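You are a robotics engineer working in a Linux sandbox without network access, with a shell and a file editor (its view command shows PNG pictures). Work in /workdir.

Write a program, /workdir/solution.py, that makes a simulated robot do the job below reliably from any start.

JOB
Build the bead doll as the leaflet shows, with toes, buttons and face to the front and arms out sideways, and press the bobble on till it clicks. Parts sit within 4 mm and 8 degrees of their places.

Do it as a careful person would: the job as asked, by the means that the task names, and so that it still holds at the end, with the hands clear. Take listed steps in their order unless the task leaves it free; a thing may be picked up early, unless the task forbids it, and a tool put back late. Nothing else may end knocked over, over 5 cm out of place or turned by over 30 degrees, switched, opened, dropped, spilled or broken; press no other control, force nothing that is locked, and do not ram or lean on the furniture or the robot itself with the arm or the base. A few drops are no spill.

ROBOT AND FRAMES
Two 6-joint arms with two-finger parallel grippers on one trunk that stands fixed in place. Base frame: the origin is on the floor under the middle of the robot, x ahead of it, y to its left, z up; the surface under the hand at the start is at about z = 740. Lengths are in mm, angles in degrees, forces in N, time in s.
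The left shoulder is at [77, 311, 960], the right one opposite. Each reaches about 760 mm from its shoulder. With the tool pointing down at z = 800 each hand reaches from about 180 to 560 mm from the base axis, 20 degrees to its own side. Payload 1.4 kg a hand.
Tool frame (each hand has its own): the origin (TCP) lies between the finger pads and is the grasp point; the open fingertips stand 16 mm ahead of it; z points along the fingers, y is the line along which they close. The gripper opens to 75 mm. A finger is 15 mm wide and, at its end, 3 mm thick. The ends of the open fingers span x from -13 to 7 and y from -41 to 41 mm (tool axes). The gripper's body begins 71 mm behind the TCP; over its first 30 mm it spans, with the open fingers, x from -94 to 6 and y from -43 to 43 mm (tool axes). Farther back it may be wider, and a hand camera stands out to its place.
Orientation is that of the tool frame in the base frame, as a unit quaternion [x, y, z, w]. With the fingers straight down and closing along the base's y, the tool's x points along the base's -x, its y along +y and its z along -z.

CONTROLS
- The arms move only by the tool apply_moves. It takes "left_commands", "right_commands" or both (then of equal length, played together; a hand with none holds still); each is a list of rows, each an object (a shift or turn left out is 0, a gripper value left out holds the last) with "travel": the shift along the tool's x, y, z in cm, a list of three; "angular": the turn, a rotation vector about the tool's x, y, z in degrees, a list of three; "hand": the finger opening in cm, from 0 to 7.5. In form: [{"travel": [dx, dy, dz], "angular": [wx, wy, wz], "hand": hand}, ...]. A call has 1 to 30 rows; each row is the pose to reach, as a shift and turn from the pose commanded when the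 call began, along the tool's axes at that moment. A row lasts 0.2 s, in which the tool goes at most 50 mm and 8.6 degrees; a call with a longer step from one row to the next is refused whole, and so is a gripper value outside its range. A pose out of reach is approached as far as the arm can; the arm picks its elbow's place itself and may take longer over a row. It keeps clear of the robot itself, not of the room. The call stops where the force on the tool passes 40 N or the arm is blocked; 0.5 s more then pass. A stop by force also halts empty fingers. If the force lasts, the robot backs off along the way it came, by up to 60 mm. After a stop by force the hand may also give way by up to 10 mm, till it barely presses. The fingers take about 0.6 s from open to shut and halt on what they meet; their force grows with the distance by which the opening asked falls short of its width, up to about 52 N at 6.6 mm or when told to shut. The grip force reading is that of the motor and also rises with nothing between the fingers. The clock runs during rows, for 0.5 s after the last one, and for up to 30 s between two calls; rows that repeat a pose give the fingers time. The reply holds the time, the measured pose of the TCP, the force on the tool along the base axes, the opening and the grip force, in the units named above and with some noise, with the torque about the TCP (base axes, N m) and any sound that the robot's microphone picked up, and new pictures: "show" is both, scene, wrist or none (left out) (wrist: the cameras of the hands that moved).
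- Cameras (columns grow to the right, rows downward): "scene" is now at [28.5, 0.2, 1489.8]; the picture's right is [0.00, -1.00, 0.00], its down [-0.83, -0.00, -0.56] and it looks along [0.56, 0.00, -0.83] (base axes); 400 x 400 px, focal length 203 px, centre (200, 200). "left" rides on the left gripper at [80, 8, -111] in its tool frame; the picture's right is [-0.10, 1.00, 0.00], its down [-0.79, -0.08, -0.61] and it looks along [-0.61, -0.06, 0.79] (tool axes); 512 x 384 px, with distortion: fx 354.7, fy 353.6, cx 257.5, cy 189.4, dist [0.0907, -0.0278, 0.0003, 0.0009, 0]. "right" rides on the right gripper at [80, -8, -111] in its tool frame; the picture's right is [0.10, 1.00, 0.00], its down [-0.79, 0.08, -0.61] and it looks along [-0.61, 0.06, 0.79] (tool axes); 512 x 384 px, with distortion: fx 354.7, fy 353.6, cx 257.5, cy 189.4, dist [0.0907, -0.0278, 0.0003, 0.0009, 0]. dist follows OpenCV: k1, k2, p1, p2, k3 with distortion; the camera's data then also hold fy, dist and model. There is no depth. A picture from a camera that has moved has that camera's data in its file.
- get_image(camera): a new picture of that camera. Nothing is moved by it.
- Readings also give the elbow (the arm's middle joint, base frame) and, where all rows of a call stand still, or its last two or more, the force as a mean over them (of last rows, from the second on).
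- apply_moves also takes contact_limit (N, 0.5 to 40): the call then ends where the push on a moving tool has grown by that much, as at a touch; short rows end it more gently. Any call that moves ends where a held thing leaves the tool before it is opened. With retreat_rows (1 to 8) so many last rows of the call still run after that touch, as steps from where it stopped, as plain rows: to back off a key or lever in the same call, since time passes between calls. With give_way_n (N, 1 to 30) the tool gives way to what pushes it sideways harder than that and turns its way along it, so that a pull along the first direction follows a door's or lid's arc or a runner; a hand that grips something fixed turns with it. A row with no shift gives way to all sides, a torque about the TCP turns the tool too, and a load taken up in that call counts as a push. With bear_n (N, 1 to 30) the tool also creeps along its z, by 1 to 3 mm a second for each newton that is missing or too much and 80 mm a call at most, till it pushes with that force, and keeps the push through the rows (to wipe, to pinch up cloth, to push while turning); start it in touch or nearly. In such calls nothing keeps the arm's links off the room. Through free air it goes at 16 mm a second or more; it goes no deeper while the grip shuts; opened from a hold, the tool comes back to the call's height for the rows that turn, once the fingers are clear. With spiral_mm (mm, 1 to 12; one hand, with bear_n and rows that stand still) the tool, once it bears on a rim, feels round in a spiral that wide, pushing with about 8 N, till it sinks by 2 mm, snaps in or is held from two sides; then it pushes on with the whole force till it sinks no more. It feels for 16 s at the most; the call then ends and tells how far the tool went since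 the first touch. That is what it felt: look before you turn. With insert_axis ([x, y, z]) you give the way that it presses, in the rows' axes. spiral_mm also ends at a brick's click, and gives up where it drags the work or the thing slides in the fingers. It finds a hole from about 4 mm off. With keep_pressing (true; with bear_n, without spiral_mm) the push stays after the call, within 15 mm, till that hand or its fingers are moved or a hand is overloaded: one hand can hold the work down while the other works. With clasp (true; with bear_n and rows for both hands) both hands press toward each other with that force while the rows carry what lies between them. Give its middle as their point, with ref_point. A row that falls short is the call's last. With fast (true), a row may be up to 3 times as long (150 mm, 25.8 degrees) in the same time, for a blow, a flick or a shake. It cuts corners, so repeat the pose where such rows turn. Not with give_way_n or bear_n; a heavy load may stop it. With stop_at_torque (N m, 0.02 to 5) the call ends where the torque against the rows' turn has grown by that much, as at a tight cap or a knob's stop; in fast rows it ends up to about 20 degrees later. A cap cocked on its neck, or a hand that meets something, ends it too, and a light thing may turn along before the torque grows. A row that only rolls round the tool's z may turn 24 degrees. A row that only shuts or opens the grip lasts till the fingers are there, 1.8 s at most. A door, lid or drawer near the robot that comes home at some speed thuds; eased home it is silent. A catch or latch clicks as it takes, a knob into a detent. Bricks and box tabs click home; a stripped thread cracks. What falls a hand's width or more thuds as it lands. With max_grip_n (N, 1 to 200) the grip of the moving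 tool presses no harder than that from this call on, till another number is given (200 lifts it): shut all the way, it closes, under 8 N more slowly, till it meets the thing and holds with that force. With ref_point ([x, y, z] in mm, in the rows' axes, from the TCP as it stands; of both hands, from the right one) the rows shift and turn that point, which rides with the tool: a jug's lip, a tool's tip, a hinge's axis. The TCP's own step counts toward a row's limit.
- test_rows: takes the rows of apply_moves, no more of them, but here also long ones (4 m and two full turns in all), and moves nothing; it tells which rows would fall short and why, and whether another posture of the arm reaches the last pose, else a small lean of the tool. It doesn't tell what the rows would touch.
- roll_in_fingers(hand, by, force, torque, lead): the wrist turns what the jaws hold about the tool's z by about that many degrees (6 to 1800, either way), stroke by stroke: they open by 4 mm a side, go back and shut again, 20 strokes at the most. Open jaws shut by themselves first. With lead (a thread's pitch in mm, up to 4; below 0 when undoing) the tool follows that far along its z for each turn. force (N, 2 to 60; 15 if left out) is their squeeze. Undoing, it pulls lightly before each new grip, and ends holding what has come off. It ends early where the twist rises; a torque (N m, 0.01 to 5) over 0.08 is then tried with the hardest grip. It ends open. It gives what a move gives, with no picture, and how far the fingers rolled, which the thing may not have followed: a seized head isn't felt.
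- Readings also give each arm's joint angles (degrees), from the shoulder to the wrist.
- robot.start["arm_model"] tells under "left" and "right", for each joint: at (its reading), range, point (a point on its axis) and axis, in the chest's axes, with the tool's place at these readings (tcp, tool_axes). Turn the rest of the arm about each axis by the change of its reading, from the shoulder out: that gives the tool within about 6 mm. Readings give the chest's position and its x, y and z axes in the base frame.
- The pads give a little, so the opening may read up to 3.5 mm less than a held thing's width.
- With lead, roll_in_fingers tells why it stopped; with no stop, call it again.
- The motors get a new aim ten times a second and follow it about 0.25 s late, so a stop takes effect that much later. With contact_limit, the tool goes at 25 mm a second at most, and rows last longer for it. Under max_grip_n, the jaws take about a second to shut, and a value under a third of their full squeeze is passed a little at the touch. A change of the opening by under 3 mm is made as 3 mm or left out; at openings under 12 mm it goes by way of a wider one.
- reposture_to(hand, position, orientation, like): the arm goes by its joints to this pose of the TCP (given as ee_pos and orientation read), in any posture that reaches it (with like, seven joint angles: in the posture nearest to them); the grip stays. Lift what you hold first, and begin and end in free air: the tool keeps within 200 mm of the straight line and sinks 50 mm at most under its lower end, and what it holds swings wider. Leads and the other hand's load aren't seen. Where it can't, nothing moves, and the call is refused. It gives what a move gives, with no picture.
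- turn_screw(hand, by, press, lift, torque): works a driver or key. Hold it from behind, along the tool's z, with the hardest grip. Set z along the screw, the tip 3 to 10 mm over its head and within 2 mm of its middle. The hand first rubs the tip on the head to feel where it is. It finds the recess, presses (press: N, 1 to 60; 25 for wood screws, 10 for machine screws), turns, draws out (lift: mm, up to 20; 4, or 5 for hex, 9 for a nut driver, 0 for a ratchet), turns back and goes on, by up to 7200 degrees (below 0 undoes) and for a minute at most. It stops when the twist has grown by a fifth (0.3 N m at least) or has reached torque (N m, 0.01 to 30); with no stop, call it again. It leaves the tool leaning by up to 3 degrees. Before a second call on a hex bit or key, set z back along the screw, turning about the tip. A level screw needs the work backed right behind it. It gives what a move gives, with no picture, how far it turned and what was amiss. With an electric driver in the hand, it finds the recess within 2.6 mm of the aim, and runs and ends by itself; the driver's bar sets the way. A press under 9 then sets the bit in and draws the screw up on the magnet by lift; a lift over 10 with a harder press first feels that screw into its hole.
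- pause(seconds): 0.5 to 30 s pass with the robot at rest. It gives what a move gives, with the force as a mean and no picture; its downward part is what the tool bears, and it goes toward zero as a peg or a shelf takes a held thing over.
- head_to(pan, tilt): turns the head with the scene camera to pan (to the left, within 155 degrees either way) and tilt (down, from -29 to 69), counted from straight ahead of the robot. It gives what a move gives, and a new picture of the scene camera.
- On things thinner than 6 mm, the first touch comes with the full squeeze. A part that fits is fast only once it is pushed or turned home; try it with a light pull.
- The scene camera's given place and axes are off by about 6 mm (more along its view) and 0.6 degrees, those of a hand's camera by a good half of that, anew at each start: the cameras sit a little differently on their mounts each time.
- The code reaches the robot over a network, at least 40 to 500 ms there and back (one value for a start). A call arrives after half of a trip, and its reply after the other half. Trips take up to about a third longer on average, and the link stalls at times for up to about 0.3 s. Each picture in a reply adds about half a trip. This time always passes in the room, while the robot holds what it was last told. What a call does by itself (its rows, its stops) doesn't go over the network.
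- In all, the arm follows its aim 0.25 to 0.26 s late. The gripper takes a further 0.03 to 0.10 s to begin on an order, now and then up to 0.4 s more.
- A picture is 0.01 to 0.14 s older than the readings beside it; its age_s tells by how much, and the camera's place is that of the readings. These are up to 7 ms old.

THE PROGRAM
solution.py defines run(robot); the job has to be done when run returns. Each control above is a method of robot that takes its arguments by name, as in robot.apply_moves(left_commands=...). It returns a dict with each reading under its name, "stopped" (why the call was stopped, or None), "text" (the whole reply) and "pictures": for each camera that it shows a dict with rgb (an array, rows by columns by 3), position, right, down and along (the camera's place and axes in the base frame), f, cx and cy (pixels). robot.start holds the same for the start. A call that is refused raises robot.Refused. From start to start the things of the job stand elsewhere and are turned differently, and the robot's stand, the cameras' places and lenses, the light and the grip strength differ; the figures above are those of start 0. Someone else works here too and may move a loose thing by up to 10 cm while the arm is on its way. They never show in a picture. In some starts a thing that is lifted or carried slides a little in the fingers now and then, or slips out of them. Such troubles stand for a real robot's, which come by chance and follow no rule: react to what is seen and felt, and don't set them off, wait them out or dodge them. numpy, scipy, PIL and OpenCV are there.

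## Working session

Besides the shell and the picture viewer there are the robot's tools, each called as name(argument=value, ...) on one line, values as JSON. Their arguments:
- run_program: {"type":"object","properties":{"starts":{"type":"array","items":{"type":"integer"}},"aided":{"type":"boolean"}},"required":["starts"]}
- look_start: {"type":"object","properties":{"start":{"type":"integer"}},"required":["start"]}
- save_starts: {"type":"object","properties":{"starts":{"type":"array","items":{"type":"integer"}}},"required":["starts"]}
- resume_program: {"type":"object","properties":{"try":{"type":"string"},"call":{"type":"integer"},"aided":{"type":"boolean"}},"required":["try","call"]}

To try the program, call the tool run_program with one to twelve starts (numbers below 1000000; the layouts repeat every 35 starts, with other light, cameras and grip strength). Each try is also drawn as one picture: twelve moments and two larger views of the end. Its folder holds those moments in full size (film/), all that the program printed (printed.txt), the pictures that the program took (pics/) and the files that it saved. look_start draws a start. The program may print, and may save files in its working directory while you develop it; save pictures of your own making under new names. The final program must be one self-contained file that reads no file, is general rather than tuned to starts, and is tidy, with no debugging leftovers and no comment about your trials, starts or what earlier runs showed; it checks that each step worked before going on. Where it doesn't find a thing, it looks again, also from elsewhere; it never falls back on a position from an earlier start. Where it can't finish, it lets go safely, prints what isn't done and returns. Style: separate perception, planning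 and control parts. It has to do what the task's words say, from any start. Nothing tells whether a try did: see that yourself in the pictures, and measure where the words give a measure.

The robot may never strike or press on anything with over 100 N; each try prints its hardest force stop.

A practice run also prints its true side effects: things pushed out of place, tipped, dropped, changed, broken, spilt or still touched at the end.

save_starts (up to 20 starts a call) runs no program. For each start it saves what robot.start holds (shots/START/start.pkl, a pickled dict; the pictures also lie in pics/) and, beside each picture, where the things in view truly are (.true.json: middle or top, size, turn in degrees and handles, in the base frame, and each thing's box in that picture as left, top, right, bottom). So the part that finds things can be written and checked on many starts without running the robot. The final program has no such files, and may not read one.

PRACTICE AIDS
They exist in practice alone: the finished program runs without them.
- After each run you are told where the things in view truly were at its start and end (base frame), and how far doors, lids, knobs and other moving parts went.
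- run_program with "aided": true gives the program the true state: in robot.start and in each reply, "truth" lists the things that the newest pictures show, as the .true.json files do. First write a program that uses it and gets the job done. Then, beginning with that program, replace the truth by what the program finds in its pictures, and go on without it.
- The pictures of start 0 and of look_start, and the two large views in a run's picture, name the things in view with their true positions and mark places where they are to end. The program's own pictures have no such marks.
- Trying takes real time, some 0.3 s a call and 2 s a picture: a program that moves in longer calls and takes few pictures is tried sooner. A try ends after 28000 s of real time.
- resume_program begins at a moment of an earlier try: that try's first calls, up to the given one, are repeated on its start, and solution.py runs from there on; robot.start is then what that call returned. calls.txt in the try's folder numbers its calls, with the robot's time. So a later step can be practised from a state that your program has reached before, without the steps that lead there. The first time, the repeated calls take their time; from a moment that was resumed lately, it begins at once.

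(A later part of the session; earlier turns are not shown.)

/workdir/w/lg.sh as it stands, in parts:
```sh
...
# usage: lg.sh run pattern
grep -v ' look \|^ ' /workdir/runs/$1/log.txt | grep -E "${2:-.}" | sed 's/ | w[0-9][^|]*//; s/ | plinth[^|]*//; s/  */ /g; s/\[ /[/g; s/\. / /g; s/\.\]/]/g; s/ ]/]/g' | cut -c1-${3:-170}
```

```bash
cd /workdir; for r in "195 1154" "206 908"; do set -- $r; grep -v "   look" runs/038_start$1/log.txt | grep -E "head|trouble" | sed 's/ | plinth[^|]*//; s/  */ /g' | cut -c1-210 | head -14; sed -n "$(($2-7)),$(($2+1))p" runs/038_start$1/moves.txt | cut -c1-120; done; grep -A3 -B1 "left the tool" runs/034_start139/calls.txt | head
```

```text
[357] trouble the fingers did not close round the flounce
[1125] ===== head cpu 241 wall 2472 pics 253 mem 269
[1128] plan head est [240. 178.6 739.9] y168.0 t0.1 | true [242. 179. 740.] y166 t0 | left w38 h-102p50>h22p50 cost 2.0 drop 0.0 to [455.6 32.6 913.8]
[1146] before closing head est [239.9 178.7 739.9] y166.7 t0.1 | true [242. 179. 740.] y166 t0
[1148] closed head est [242.7 177.8 739.9] y167.0 t1.3 | true [245. 178. 740.] y166 t0 | w38.5 inhand [11.9 2.5 20.4]
[1148] plan head est [242.7 177.8 739.9] y167.0 t1.3 | true [245. 178. 740.] y166 t0 | w38.5 inhand [11.9 2.5 20.4] | left w38 h-104p50>h21p50 cost 1.0 drop 0.0 to [455.5 32.6 913.8]
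[1152] lifted head est [243.3 178. 775. ] y168.0 t1.2 | true [245. 178. 774.] y167 t1 | w38.5 inhand [12. 2.6 19.7]
[1152] plan head est [243.3 178. 775. ] y168.0 t1.2 | true [245. 178. 774.] y167 t1 | w38.5 inhand [12. 2.6 19.7] | left w38 h-103p50>h21p49 cost 1.0 drop 0.0 to [455.5 32.6 913.8]
[1154] trouble the left arm was stopped: stopped in row 9 (left hand): the held thing left the tool; the commanded pose is now the measured one
[1154] trouble the head has slipped out of the fingers
[1154] search {'head': 1} [array([276.7, 196.5, 755.9])]
[1246] search {'head': 1} [array([276.7, 196.5, 755.9])]
[1338] search {'head': 1} [array([276.7, 196.5, 755.9])]
[1431] UNDONE ['head', 'wig', 'hat', 'bobble']
1147 apply_moves left 3 {'max_grip_n': 30.0} [242.6, 193.1, 759.8] [-0.7, -0.8, 0.1] 38.5 25.9 None {'left_mean force': 
1148 apply_moves left 1 {'show': 'wrist'} [242.6, 192.9, 759.8] [0.1, 1.0, -0.9] 38.5 26.7 None {'left_mean force': [-0.
1149 apply_moves left 6 {} [242.5, 193.0, 770.6] [0.5, 0.3, -0.4] 38.5 26.4 None {"left joints allow a turn about the to
1150 apply_moves left 7 {} [243.9, 192.8, 784.1] [-0.1, -0.1, -0.5] 38.5 26.1 None {"left joints allow a turn about the 
1151 apply_moves left 6 {} [242.5, 192.5, 794.9] [0.5, 0.7, -0.6] 38.5 26.1 None {"left joints allow a turn about the to
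1152 apply_moves left 1 {'show': 'wrist'} [242.5, 192.5, 794.8] [0.3, 0.1, -0.2] 38.5 25.4 None {'left_mean force': [-0.
1153 apply_moves left 30 {} [281.7, 199.8, 857.9] [-1.8, 0.5, -0.5] 8.9 0.0 stopped in row 9 (left hand): the held thing
1154 reposture_to left 0 {'hand': 'left', 'position': [281.7, 199.8, 857.9], 'orientation': [0.625, 0.749, -0.216, 0.049
1155 apply_moves left 6 {} [265.4, 280.7, 800.8] [1.2, -0.4, -0.4] 0.0 40.4 None {"left joints allow a turn about the to
[689] trouble the fingers did not close round the arm
[743] trouble the right hand is held up
[880] ===== head cpu 185 wall 1924 pics 196 mem 363
[880] plan head est [327.1 -5.4 740.2] y-52.2 t0.0 | true [327. -6. 740.] y-53 t0 | left w38 h-32p30>h-35p30 cost 1.3 drop 0.0 to [457.9 75.9 914.4]
[899] before closing head est [327. -5.5 740.2] y-52.5 t0.0 | true [327. -6. 740.] y-53 t0
[901] closed head est [327.2 -5.3 740.5] y-55.4 t0.2 | true [327. -6. 740.] y-55 t0 | w35.6 inhand [ 7.4 0.2 23.1]
[901] plan head est [327.2 -5.3 740.5] y-55.4 t0.2 | true [327. -6. 740.] y-55 t0 | w35.6 inhand [ 7.4 0.2 23.1] | left w38 h-32p30>h-32p30 cost 0.8 drop 0.0 to [458.2 75.3 914.5]
[906] lifted head est [326.8 -5.5 775.5] y-55.7 t0.8 | true [328. -7. 774.] y-55 t1 | w35.6 inhand [ 7.6 0.1 22.9]
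[906] plan head est [326.8 -5.5 775.5] y-55.7 t0.8 | true [328. -7. 774.] y-55 t1 | w35.6 inhand [ 7.6 0.1 22.9] | left w38 h-32p31>h-32p31 cost 0.8 drop 0.0 to [458.1 75.3 914.5]
[908] trouble the left arm was stopped: stopped in row 8 (left hand): the held thing left the tool; the commanded pose is now the measured one
[908] trouble the head has slipped out of the fingers
[908] search {'head': 1} [array([389.4, 43.3, 755.9])]
[914] found head est [358.6 19.1 753.4] y-98.4 t74.1 | true [356.0, 33.0, 758.0] y-139 t76
[916] plan head est [358.6 19. 753.3] y-98.3 t74.1 | true [356.0, 33.0, 758.0] y-139 t76 | left w38 h-82p44>h-140p-30 cost 9.1 drop 0.0 to [320. 25. 740.]
901 apply_moves left 1 {'show': 'wrist'} [322.4, -13.4, 769.8] [-0.1, -0.2, 0.0] 35.6 25.1 None {'left_mean force': [0.0
902 apply_moves left 6 {} [321.6, -11.8, 780.3] [0.6, -0.7, -0.8] 35.6 25.3 None {"left joints allow a turn about the to
903 apply_moves left 7 {} [322.0, -11.9, 794.7] [-0.2, -0.9, -0.2] 35.6 25.9 None {"left joints allow a turn about the t
904 apply_moves left 6 {} [320.7, -10.3, 802.4] [-0.3, -0.6, -0.4] 35.6 25.3 None {"left joints allow a turn about the t
905 apply_moves left 4 {} [322.2, -13.2, 805.3] [-0.2, 0.4, -0.8] 35.6 25.4 None {"left joints allow a turn about the to
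906 apply_moves left 1 {'show': 'wrist'} [322.0, -13.3, 805.2] [0.4, 0.6, 0.0] 35.6 25.5 None {'left_mean force': [0.36,
907 apply_moves left 17 {} [387.5, 39.3, 954.8] [-1.2, 0.1, -1.3] 6.9 0.1 stopped in row 8 (left hand): the held thing l
908 reposture_to left 0 {'hand': 'left', 'position': [387.5, 39.3, 954.8], 'orientation': [0.241, 0.929, -0.076, 0.269],
909 apply_moves left 7 {} [330.4, 61.1, 808.9] [0.2, -0.1, -0.2] 0.0 1.0 None {"left joints allow a turn about the tool'
```

View /workdir/runs/038_start195/film.png

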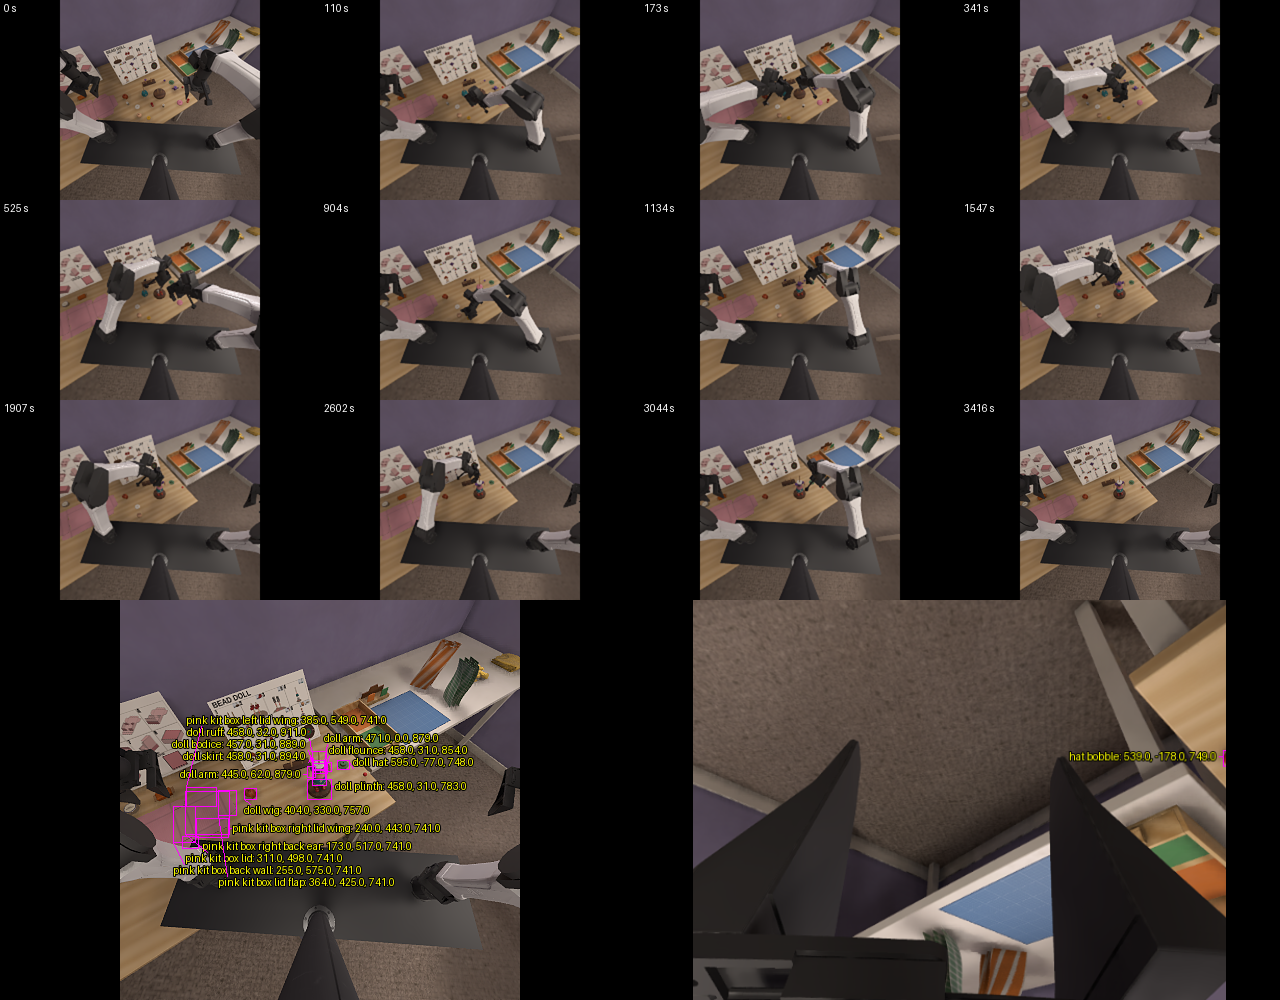

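```bash
cd /workdir; ls; wc -l src/*.py; cat solution.py; cat w/far3.py; cat w/build.py
```

```text
pics
runs
shots
solution.py
src
src_027
src_030
src_034
src_035
src_036
start0
w
   172 src/control.py
   287 src/doll.py
   172 src/geometry.py
   157 src/hands.py
   491 src/job.py
   530 src/planning.py
   430 src/scene.py
   230 src/shapes.py
   235 src/vision.py
   262 src/world.py
  2966 total
import sys; sys.path.insert(0,'/workdir/w')
import dev
def do(B):
    b=B.world.of_kind('bobble')[0]; b.moved=True; b.examined=False
    try: B.build()
    except SystemExit: pass
    B.examine(b)
    for _ in range(8):
        if not (b.fallen or b.holder): break
        try: B.recover(); B.advance([b])
        except dev.Trouble as t: dev.say('trouble',t)
    B.examine(b)
def run(robot):
    dev.run(robot, dict(state='/workdir/runs/036_start171/state_533_bodice.pkl',do=do,stop='arm') if robot.start['time_s']>1 else {})
import sys; sys.path.insert(0,'/workdir/w'); sys.path.insert(0,'/workdir/src')
import dev; from dev import *
class RR: pass
dev.R=RR()
B=U(open('/workdir/runs/035_start119/none_302.pkl','rb')).load()
W=B.world
b=[b for b in W.of_kind('stocking') if not b.mounted][0]
m=B.doll.plan(b,B.hands.parking); print(m and (m.cost,m.grasp.side,hp(b.place@m.grasp.grip),(b.place@m.grasp.grip@pose(PAD))[:3,3]))
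T=pose(b.place[:3,3]+Z*33,tool_axes(-10,57.5))@pose(-PAD)
t=time.time()
for dx in (-8,-2,0,2,4,8):
    try: q=B.hands.posture('left',shifted(T,X*dx)); print(dx,q,W.arms['left'].tool(q)[:3,3]-shifted(T,X*dx)[:3,3])
    except Trouble as e: print(dx,e)
print(time.time()-t)
import re,ast,sys
HEAD='''"""Builds the bead doll of the leaflet with two arms.

Perception  The parts are fitted as known shapes to the pictures of the hands' cameras. One Kalman filter
            holds the poses of all parts together with the errors of both arms.
Planning    Grips, lay-bys, hand-overs and free ways are searched on that estimate.
Control     The soft joints are led by their friction, and every step is checked by sight, feel or sound.

Lengths are in mm and angles in degrees.
"""
import heapq
from collections import namedtuple
from functools import cached_property, lru_cache

import cv2
import numpy as np
from scipy.spatial import ConvexHull, cKDTree
from scipy.spatial.distance import cdist
from scipy.spatial.transform import Rotation
'''
parts=[open(f'/workdir/src/{n}.py').read().split('# ---- begin\n')[1].strip('\n') for n in 'geometry shapes vision world scene planning doll control hands job'.split()]
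s=HEAD+'\n\n'+'\n\n\n'.join(parts)+'\n'
s=s.replace('    def note(self, *words):\n        pass\n\n','')
s=re.sub(r' *[^\n]*# DEV\n\n?','',s)
s=re.sub(r'\n *self\.note\([^\n]*','',s)
ast.parse(s); open(sys.argv[1] if len(sys.argv)>1 else '/workdir/solution.py','w').write(s); print(s.count('\n'),'lines',sum(len(l)>120 for l in s.split('\n')),'long')
```

```bash
cd /workdir; cat src/doll.py
```

```text
from planning import *
# ---- begin
# ======================================================================================
# Planning, part 3: where the parts belong, and where they may be put down on the way
# ======================================================================================
# The leaflet's steps: the part, the part whose peg it goes on, its place there, and the height of the peg's tip.
Step = namedtuple("Step", "kind support sideways height tip")
STEPS = [Step("shoe", "plinth", 15, 16.0, 85), Step("stocking", "plinth", 15, 31.0, 85),
         Step("skirt", "plinth", 0, 66.7, 85), Step("flounce", "skirt", 0, 40.2, 175),
         Step("sash", "skirt", 0, 55.2, 175), Step("bodice", "skirt", 0, 64.2, 175),
         Step("arm", "bodice", 27, 19.8, 34.1), Step("ruff", "skirt", 0, 100.0, 175),
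         Step("head", "skirt", 0, 107.5, 175), Step("wig", "skirt", 0, 113.2, 175),
         Step("hat", "skirt", 0, 146.8, 175), Step("bobble", "skirt", 0, 164.5, 175)]
STEP_OF = {step.kind: step for step in STEPS}
# How far up in a hollow part its hole begins.
MOUTHS = {"wig": 26.0}
HOVER = 22.0


class Doll:
    def __init__(self, world):
        self.world, self.clicked = world, False
        self.plinth = world.of_kind("plinth")[0]
        if self.plinth.place[0, 1] < 0:
            world.spin(self.plinth, 180.0, 2.0)
        self.plinth.mounted = True
        on_table = [body.place[:2, 3] for body in world.bodies] + [(300, 0), (400, -50), (400, 100)]
        self.table_top = ConvexHull(on_table).equations

    @property
    def parts(self):
        return [self.plinth] + [body for body in self.world.bodies if body.mounted and body is not self.plinth]

    @property
    def front(self):
        return -self.plinth.place[:3, 1]

    def seats(self, kind):
        """The places for a kind of part, each as a stop."""
        step = STEP_OF[kind]
        support = self.world.of_kind(step.support)[0]
        to_front = wrap(yaw_of(self.plinth.place) - yaw_of(support.place))
        free_fall = 0 if KINDS[kind].period or kind == "bobble" else 60
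        places = [upright((sign * step.sideways, 0, step.height), to_front + 180.0 * (kind == "arm" and sign < 0))
                  for sign in ((-1, 1) if step.sideways else (0,))]
        tip = step.tip - step.height
        return [Stop(support.place @ place, tip + HOVER, drop=free_fall, peg=(support, tip)) for place in places]

    def misfit(self, body):
        """How far a part is from the nearest of its seats: sideways, upwards and in yaw."""
        offset = min((inverse(seat.place) @ self.world.pose_of(body) for seat in self.seats(body.kind)),
                     key=lambda offset: np.linalg.norm(offset[:2, 3]))
        period = KINDS[body.kind].period
        yaw = (yaw_of(offset) + body.front + period / 2) % period - period / 2 if period else 0.0
        return np.hypot(*offset[:2, 3]), offset[2, 3], yaw

    def sits(self, body, height=4.0, angle=8.0):
        if not body.mounted or (body.kind == "bobble" and not self.clicked):
            return False
        _, above, yaw = self.misfit(body)
        return abs(above) < height and abs(yaw) < angle

    def next_kind(self):
        """The first kind in the leaflet's order that wants work. A covered part is set right less readily."""
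        for number, step in enumerate(STEPS):
            covered = {part.kind for part in self.parts} & {later.kind for later in STEPS[number + 1:]} - {"arm"}
            bodies = self.world.of_kind(step.kind)
            wanting = [body for body in bodies if not body.mounted
                       or (body.corrections < 4 and not self.sits(body, *((3.6, 6.0) if covered else (2.8, 4.0))))]
            wanting.sort(key=lambda body: (not body.holder, not body.mounted, body.misses, -body.urgency))
            if wanting or len(bodies) < KINDS[step.kind].count:
                return step.kind, wanting
        return None, []

    def undone(self):
        return [kind for kind in STEP_OF if sum(map(self.sits, self.world.of_kind(kind))) < KINDS[kind].count]

    def goals(self, body):
        """The seats that no other part has taken, for each way round that the part may sit."""
        taken = [other.place[:2, 3] for other in self.world.of_kind(body.kind) if other.mounted and other is not body]
        turns = (0.0, 180.0) if KINDS[body.kind].period == 180 else (0.0,)
        return [Stop(seat.place @ upright((0, 0, 0), angle - body.front), seat.rise, drop=seat.drop, peg=seat.peg)
                for seat in self.seats(body.kind) if all(np.linalg.norm(seat.place[:2, 3] - at) > 10 for at in taken)
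                for angle in turns]

    def own_seats(self, body):
        """The goals on the peg that a part is on already."""
        return [goal for goal in self.goals(body) if goal.shares_peg(self.departure(body))]

    def haunts(self, kind):
        """Poses on the doll's pegs in which a part that was let go over them may have come to rest."""
        if not any(body.mounted for body in self.world.of_kind(STEP_OF[kind].support if kind in STEP_OF else None)):
            return []
        yaws = np.arange(0.0, 360.0, 30.0) if kind in SHAPED else [0.0]
        return [seat.place @ upright((0, 0, height), yaw) for seat in self.seats(kind)
                for height in np.arange(0, seat.peg[1], 7.0) for yaw in (yaws if height < 10 else [0.0])]

    def departure(self, body):
        """A part's present pose as a stop, with the height it must be lifted to come off a peg."""
        place, leeway = self.world.pose_of(body), 12.0 if body.mounted or (body.holder and body.pegged) else 4.5
        pegs = [(self.plinth, (0,) if body.kind == "skirt" else (-15, 15), 85)]
        for kind, sideways, tip in (("rest", (-26, 26), 65), ("bodice", (-27, 27), 34.1), ("skirt", (0,), 175)):
            pegs += [(support, sideways, tip) for support in self.world.of_kind(kind) if support is not body]
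        for support, sideways, tip in pegs:
            x, y, z = (inverse(self.world.pose_of(support)) @ place)[:3, 3]
            threaded = 5 < z < tip - MOUTHS.get(body.kind, 0) - 3 and tilt_of(place) < 25
            if threaded and np.hypot(np.abs(x - np.array(sideways)).min(), y) < leeway:
                return Stop(place, tip - z + HOVER, peg=(support, tip - z))
        return Stop(place)

    def adopt(self, body):
        """A part that was found anew belongs to the doll if it is on one of the pegs that are meant for it."""
        if body.kind in STEP_OF and any(support.mounted for support in self.world.of_kind(STEP_OF[body.kind].support)):
            body.mounted = any(self.departure(body).shares_peg(seat) for seat in self.seats(body.kind))

    def follow_plinth(self, before):
        """The plinth was found at a new place, and what stands on it has gone along."""
        self.plinth.mounted, off = True, wrap(yaw_of(before) - yaw_of(self.plinth.place))
        self.world.spin(self.plinth, *((180.0 * (abs(off) > 90), 2.0) if self.plinth.faced else (off, 10.0)))
        self.plinth.faced = True
        for body in self.parts[1:]:
            body.place, body.misses = self.plinth.place @ inverse(before) @ body.place, 0
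        self.world.loosen(self.parts, spread_of(2, 0.02, 0.02, 5))

    def grasped(self, body, side, centre, width):
        """The fingers have closed on a part, and have pushed that point of it to their middle."""
        body.aloft, body.pegged = bool(body.holder), body.mounted
        if body.holder:
            self.world.transfer(body, None)
        tool, before = self.world.arms[side].tool(), body.place
        spread = spread_of(1.0, 0.5, 4.0, 8.0) if body.fallen and not body.aloft else spread_of(0.4, 0.3, 0.6, 3.5)
        self.world.loosen([body], spread, pose(apply(body.place, centre[None])[0]))
        self.world.transfer(body, side)
        self.world.loosen([body], np.diag([0, 3.0, 0, 1.0, 0, 1.0]) ** 2, tool @ pose(PAD))
        self.world.constrain(lambda place: apply(place, centre[None])[0, 1:2], [body], [0.3])
        if body.pegged and body.kind == "arm":
            self.world.constrain(lambda place: (tool @ place - before)[:2, 3], [body], [0.7, 0.7])
        body.mounted, body.width = False, width

    def carried(self, body, slip):
        """A held part may have slid between the pads."""
        spread = np.diag([1.0, 0.1, 1.0, 0.3, 1.5, 0.5]) ** 2 * slip ** 2
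        self.world.loosen([body], spread, self.world.arms[body.holder].tool() @ pose(PAD))

    def dropped(self, body):
        self.world.put(body, upright((*self.world.pose_of(body)[:2, 3], TABLE)), spread_of(1, 1, 1, 1))
        body.misses = 3

    def released(self, body, support, relative):
        """A part has been let go, and has sunk to its place on a peg or on the table."""
        world = self.world
        world.transfer(body, None)
        body.fallen = bool(tilt_of(body.place) > 25 or (body.kind == "arm" and not support))
        body.mounted, body.sought = bool(support and support.mounted), False
        world.loosen([body], spread_of(2.0, 30.0, 2.0 if body.fallen else max(2.0, tilt_of(body.place)), 2.5))
        if support:
            self.rocked()
            relative = relative @ pose(axes=turn(Y, 3.5 * (body.kind == "arm")))
            world.constrain(lambda own, base: step_between(base @ relative, own)[:5],
                            [body, support], [0.5, 0.5, 1.5, 1.0, 1.2])
            for arm in [part for part in self.parts if part.kind == "arm" and body.kind == "bodice"]:
                world.loosen([arm], spread_of(0, 0, 0, 15), body.place)
                world.constrain(lambda own, base: (inverse(base) @ own)[1:2, 3], [arm, body], [0.7])
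        else:
            self.landed(body, relative if body.fallen else pose(TABLE * Z))
            world.loosen([body], spread_of(4, 0, 0, 8) * body.fallen)

    def landed(self, body, like):
        """A part rests on the table, as high and as tilted as this pose."""
        self.world.constrain(lambda own: np.r_[own[2, 3] - like[2, 3], (own[2, :3] - like[2, :3])[:2] * 57],
                             [body], [2, 8, 8] if body.fallen else [0.15, 0.15, 0.15])

    def rocked(self):
        """Work on the doll may have shifted it, leant its spindle, and turned its beads."""
        self.world.loosen(self.parts, spread_of(0.8, 0.02, 0.02, 0.3))
        upper = [part for part in self.parts if part.kind not in ("plinth", "shoe", "stocking")]
        torso = [part for part in upper if part.kind in ("bodice", "arm")]
        for group, spread in ((upper, spread_of(0.3, 0.1, 0.5, 0.5)), (torso, spread_of(0, 0, 0, 2.5))):
            if group:
                self.world.loosen(group, spread, self.world.of_kind("skirt")[0].place)
        for part in self.parts[1:]:
            self.world.loosen([part], spread_of(0.15, 0.05, 0.2, 1.0), part.place)
            part.votes, part.examined = 0.3 * part.votes, False

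    def spots(self, body, count=5):
        """Free places on the table, spread over where the hands reach well."""
        grid = np.stack(np.meshgrid(np.arange(230.0, 600.0, 15.0), np.arange(-260.0, 400.0, 15.0)), -1).reshape(-1, 2)
        grid = grid[(grid @ self.table_top[:, :2].T + self.table_top[:, 2]).max(1) < -5]
        others = [apply(other.place, skin_points(other.kind))[:, :2] for other in self.world.bodies
                  if other is not body and not other.holder]
        room = cKDTree(np.vstack(others)).query(grid)[0] - np.linalg.norm(skin_points(body.kind)[:, :2], axis=1).max()
        room = np.minimum(room, np.linalg.norm(grid - self.plinth.place[:2, 3], axis=1) - 100)
        merit, spots = np.where(room > 8, np.minimum(room, 40) - np.abs(grid[:, 0] - 370) / 12, -np.inf), []
        while len(spots) < count and np.isfinite(merit.max()):
            spots.append(grid[merit.argmax()])
            merit[np.linalg.norm(grid - spots[-1], axis=1) < 85] = -np.inf
        return spots

    def lay_bys(self, body):
        """Stops on the table where a part can be left and gripped anew. An arm cannot stand, and is laid down."""
        if body.kind == "arm":
            lying = pose(axes=body.lay if body.holder else body.place[:3, :3]) @ pose(-middle_of("arm"))
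            ways = [(shifted(lying, Z * (1 - apply(lying, skin_points("arm"))[:, 2].min())), 3.0)] * body.fallen
            ways += [(shifted(way, Z), 2.0) for way in attitudes("arm")[1:3]]
        else:
            ways = [(np.eye(4), 0.0)]
            ways += [(way, 2.0) for way in attitudes(body.kind)[1:] if body.fallen and 70 < tilt_of(way) < 110]
        return [Stop(upright((*spot, TABLE), yaw) @ way, cost=cost) for spot in self.spots(body) for way, cost in ways
                for yaw in (np.arange(0.0, 360.0, 30.0) if KINDS[body.kind].period or cost else [0.0])]

    def stray(self, kind):
        """A part in a hand that is not of this kind, if there is any."""
        return next((body for body in self.world.bodies if body.holder and body.kind != kind), None)

    def burden(self, body):
        """A fallen part that lies on this one, if there is any."""
        cloud = apply(body.place, skin_points(body.kind))
        for other in self.world.bodies:
            if other.fallen and other is not body and not (other.holder or other.misses or body.mounted):
                points = apply(other.place, skin_points(other.kind))
                if points[:, 2].mean() > cloud[:, 2].mean() and cKDTree(cloud[:, :2]).query(points[:, :2])[0].min() < 3:
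                    return other

    def cover(self, body):
        """The topmost bead, if it keeps the fingers from the bodice, the head or the wig and can be taken off."""
        top = max((part for part in self.parts if part.kind != "arm"), key=lambda part: part.place[2, 3])
        if body.kind in ("bodice", "head", "wig") and top is not body and top.kind != "bobble":
            return top

    def neighbour(self, body):
        """The nearest loose part that may be in the fingers' way, if there is any."""
        distances = {other: np.linalg.norm(other.place[:2, 3] - body.place[:2, 3]) for other in self.world.bodies
                     if other is not body and other.kind in STEP_OF and other.loose and not other.misses
                     and (other.fallen or other.kind != "arm")}
        return min((other for other in distances if distances[other] < 110), key=distances.get, default=None)

    def plan_aside(self, body, parking):
        """The move that puts a part down at a free place; at need just as it is held, or any way up."""
        stops = [stop for stop in self.lay_bys(body)
                 if body.holder or np.linalg.norm(stop.place[:2, 3] - body.place[:2, 3]) > 60]
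        if not body.holder:
            return Journey(self.world, body, self.departure(body), stops, parking).solve() if stops else None
        for axes, cost in ((self.world.arms[body.holder].tool()[:3, :3], 20.0), (tool_axes(0, 25), 35.0)):
            held = pose(axes=axes @ body.place[:3, :3])
            held = shifted(held, Z * (1 - apply(held, skin_points(body.kind))[:, 2].min()))
            stops += [Stop(upright((*spot, TABLE), yaw) @ held, cost=cost, drop=24.0)
                      for spot in self.spots(body) for yaw in np.arange(0.0, 360.0, 30.0)]
        return Journey(self.world, body, None, stops, parking).solve() if stops else None

    def allot(self, bodies, parking):
        """Give each of two parts the seat that makes their moves cheapest; the harder one is to go first."""
        moves = [[self.best_move(body, [goal], parking) for goal in self.goals(body)] for body in bodies]
        costs = np.array([[move.cost if move else 100.0 for move in row] for row in moves])
        crossed = int(costs[0, 1] + costs[1, 0] < costs[0, 0] + costs[1, 1])
        for number, body in enumerate(bodies):
            body.seat = number ^ crossed
            body.urgency = costs[number, body.seat] % 100

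    def best_move(self, body, goals, parking):
        """The first move to one of some goals: directly if that is easy, else by lay-bys or from hand to hand."""
        journey = Journey(self.world, body, None if body.holder else self.departure(body), goals, parking)
        moves = [journey.solve()]
        if (not moves[0] or moves[0].cost > Journey.LEG + 2) and body.kind != "arm":
            journey.add(self.lay_bys(body))
            moves.append(journey.solve())
        if not self.stray(body.kind) and (not moves[-1] or moves[-1].cost > 2 * Journey.LEG + 2):
            moves.append(Relay(journey).solve())
        if not any(moves) and body.kind == "arm":
            journey.add(self.lay_bys(body))
            moves.append(journey.solve())
        return min(filter(None, moves), key=lambda move: move.cost, default=None)

    def plan(self, body, parking):
        """The next move of a part towards its seat. One that is on its peg already is turned or lowered there,
        and a fallen bobble, or a head that hides its face, is first stood on the table."""
        if body.fallen and (body.kind == "bobble" or (body.kind == "head" and not body.faced)):
            return self.best_move(body, [stop for stop in self.lay_bys(body) if not stop.cost], parking)
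        goals = self.goals(body)
        own = [Stop(goal.place, 0.0, drop=goal.drop, peg=goal.peg) for goal in self.own_seats(body)]
        if own:
            journey = Journey(self.world, body, None if body.holder else Stop(body.place, 0.0), own, parking)
            if KINDS[body.kind].period == 360:
                journey.add([Stop(own[0].place @ upright((0, 0, 0), yaw), 0.0, peg=own[0].peg)
                             for yaw in range(30, 360, 30)])
            return journey.solve()
        allotted = body.seat is not None and len(goals) == 2 and self.best_move(body, [goals[body.seat]], parking)
        return allotted or self.best_move(body, goals, parking)
```

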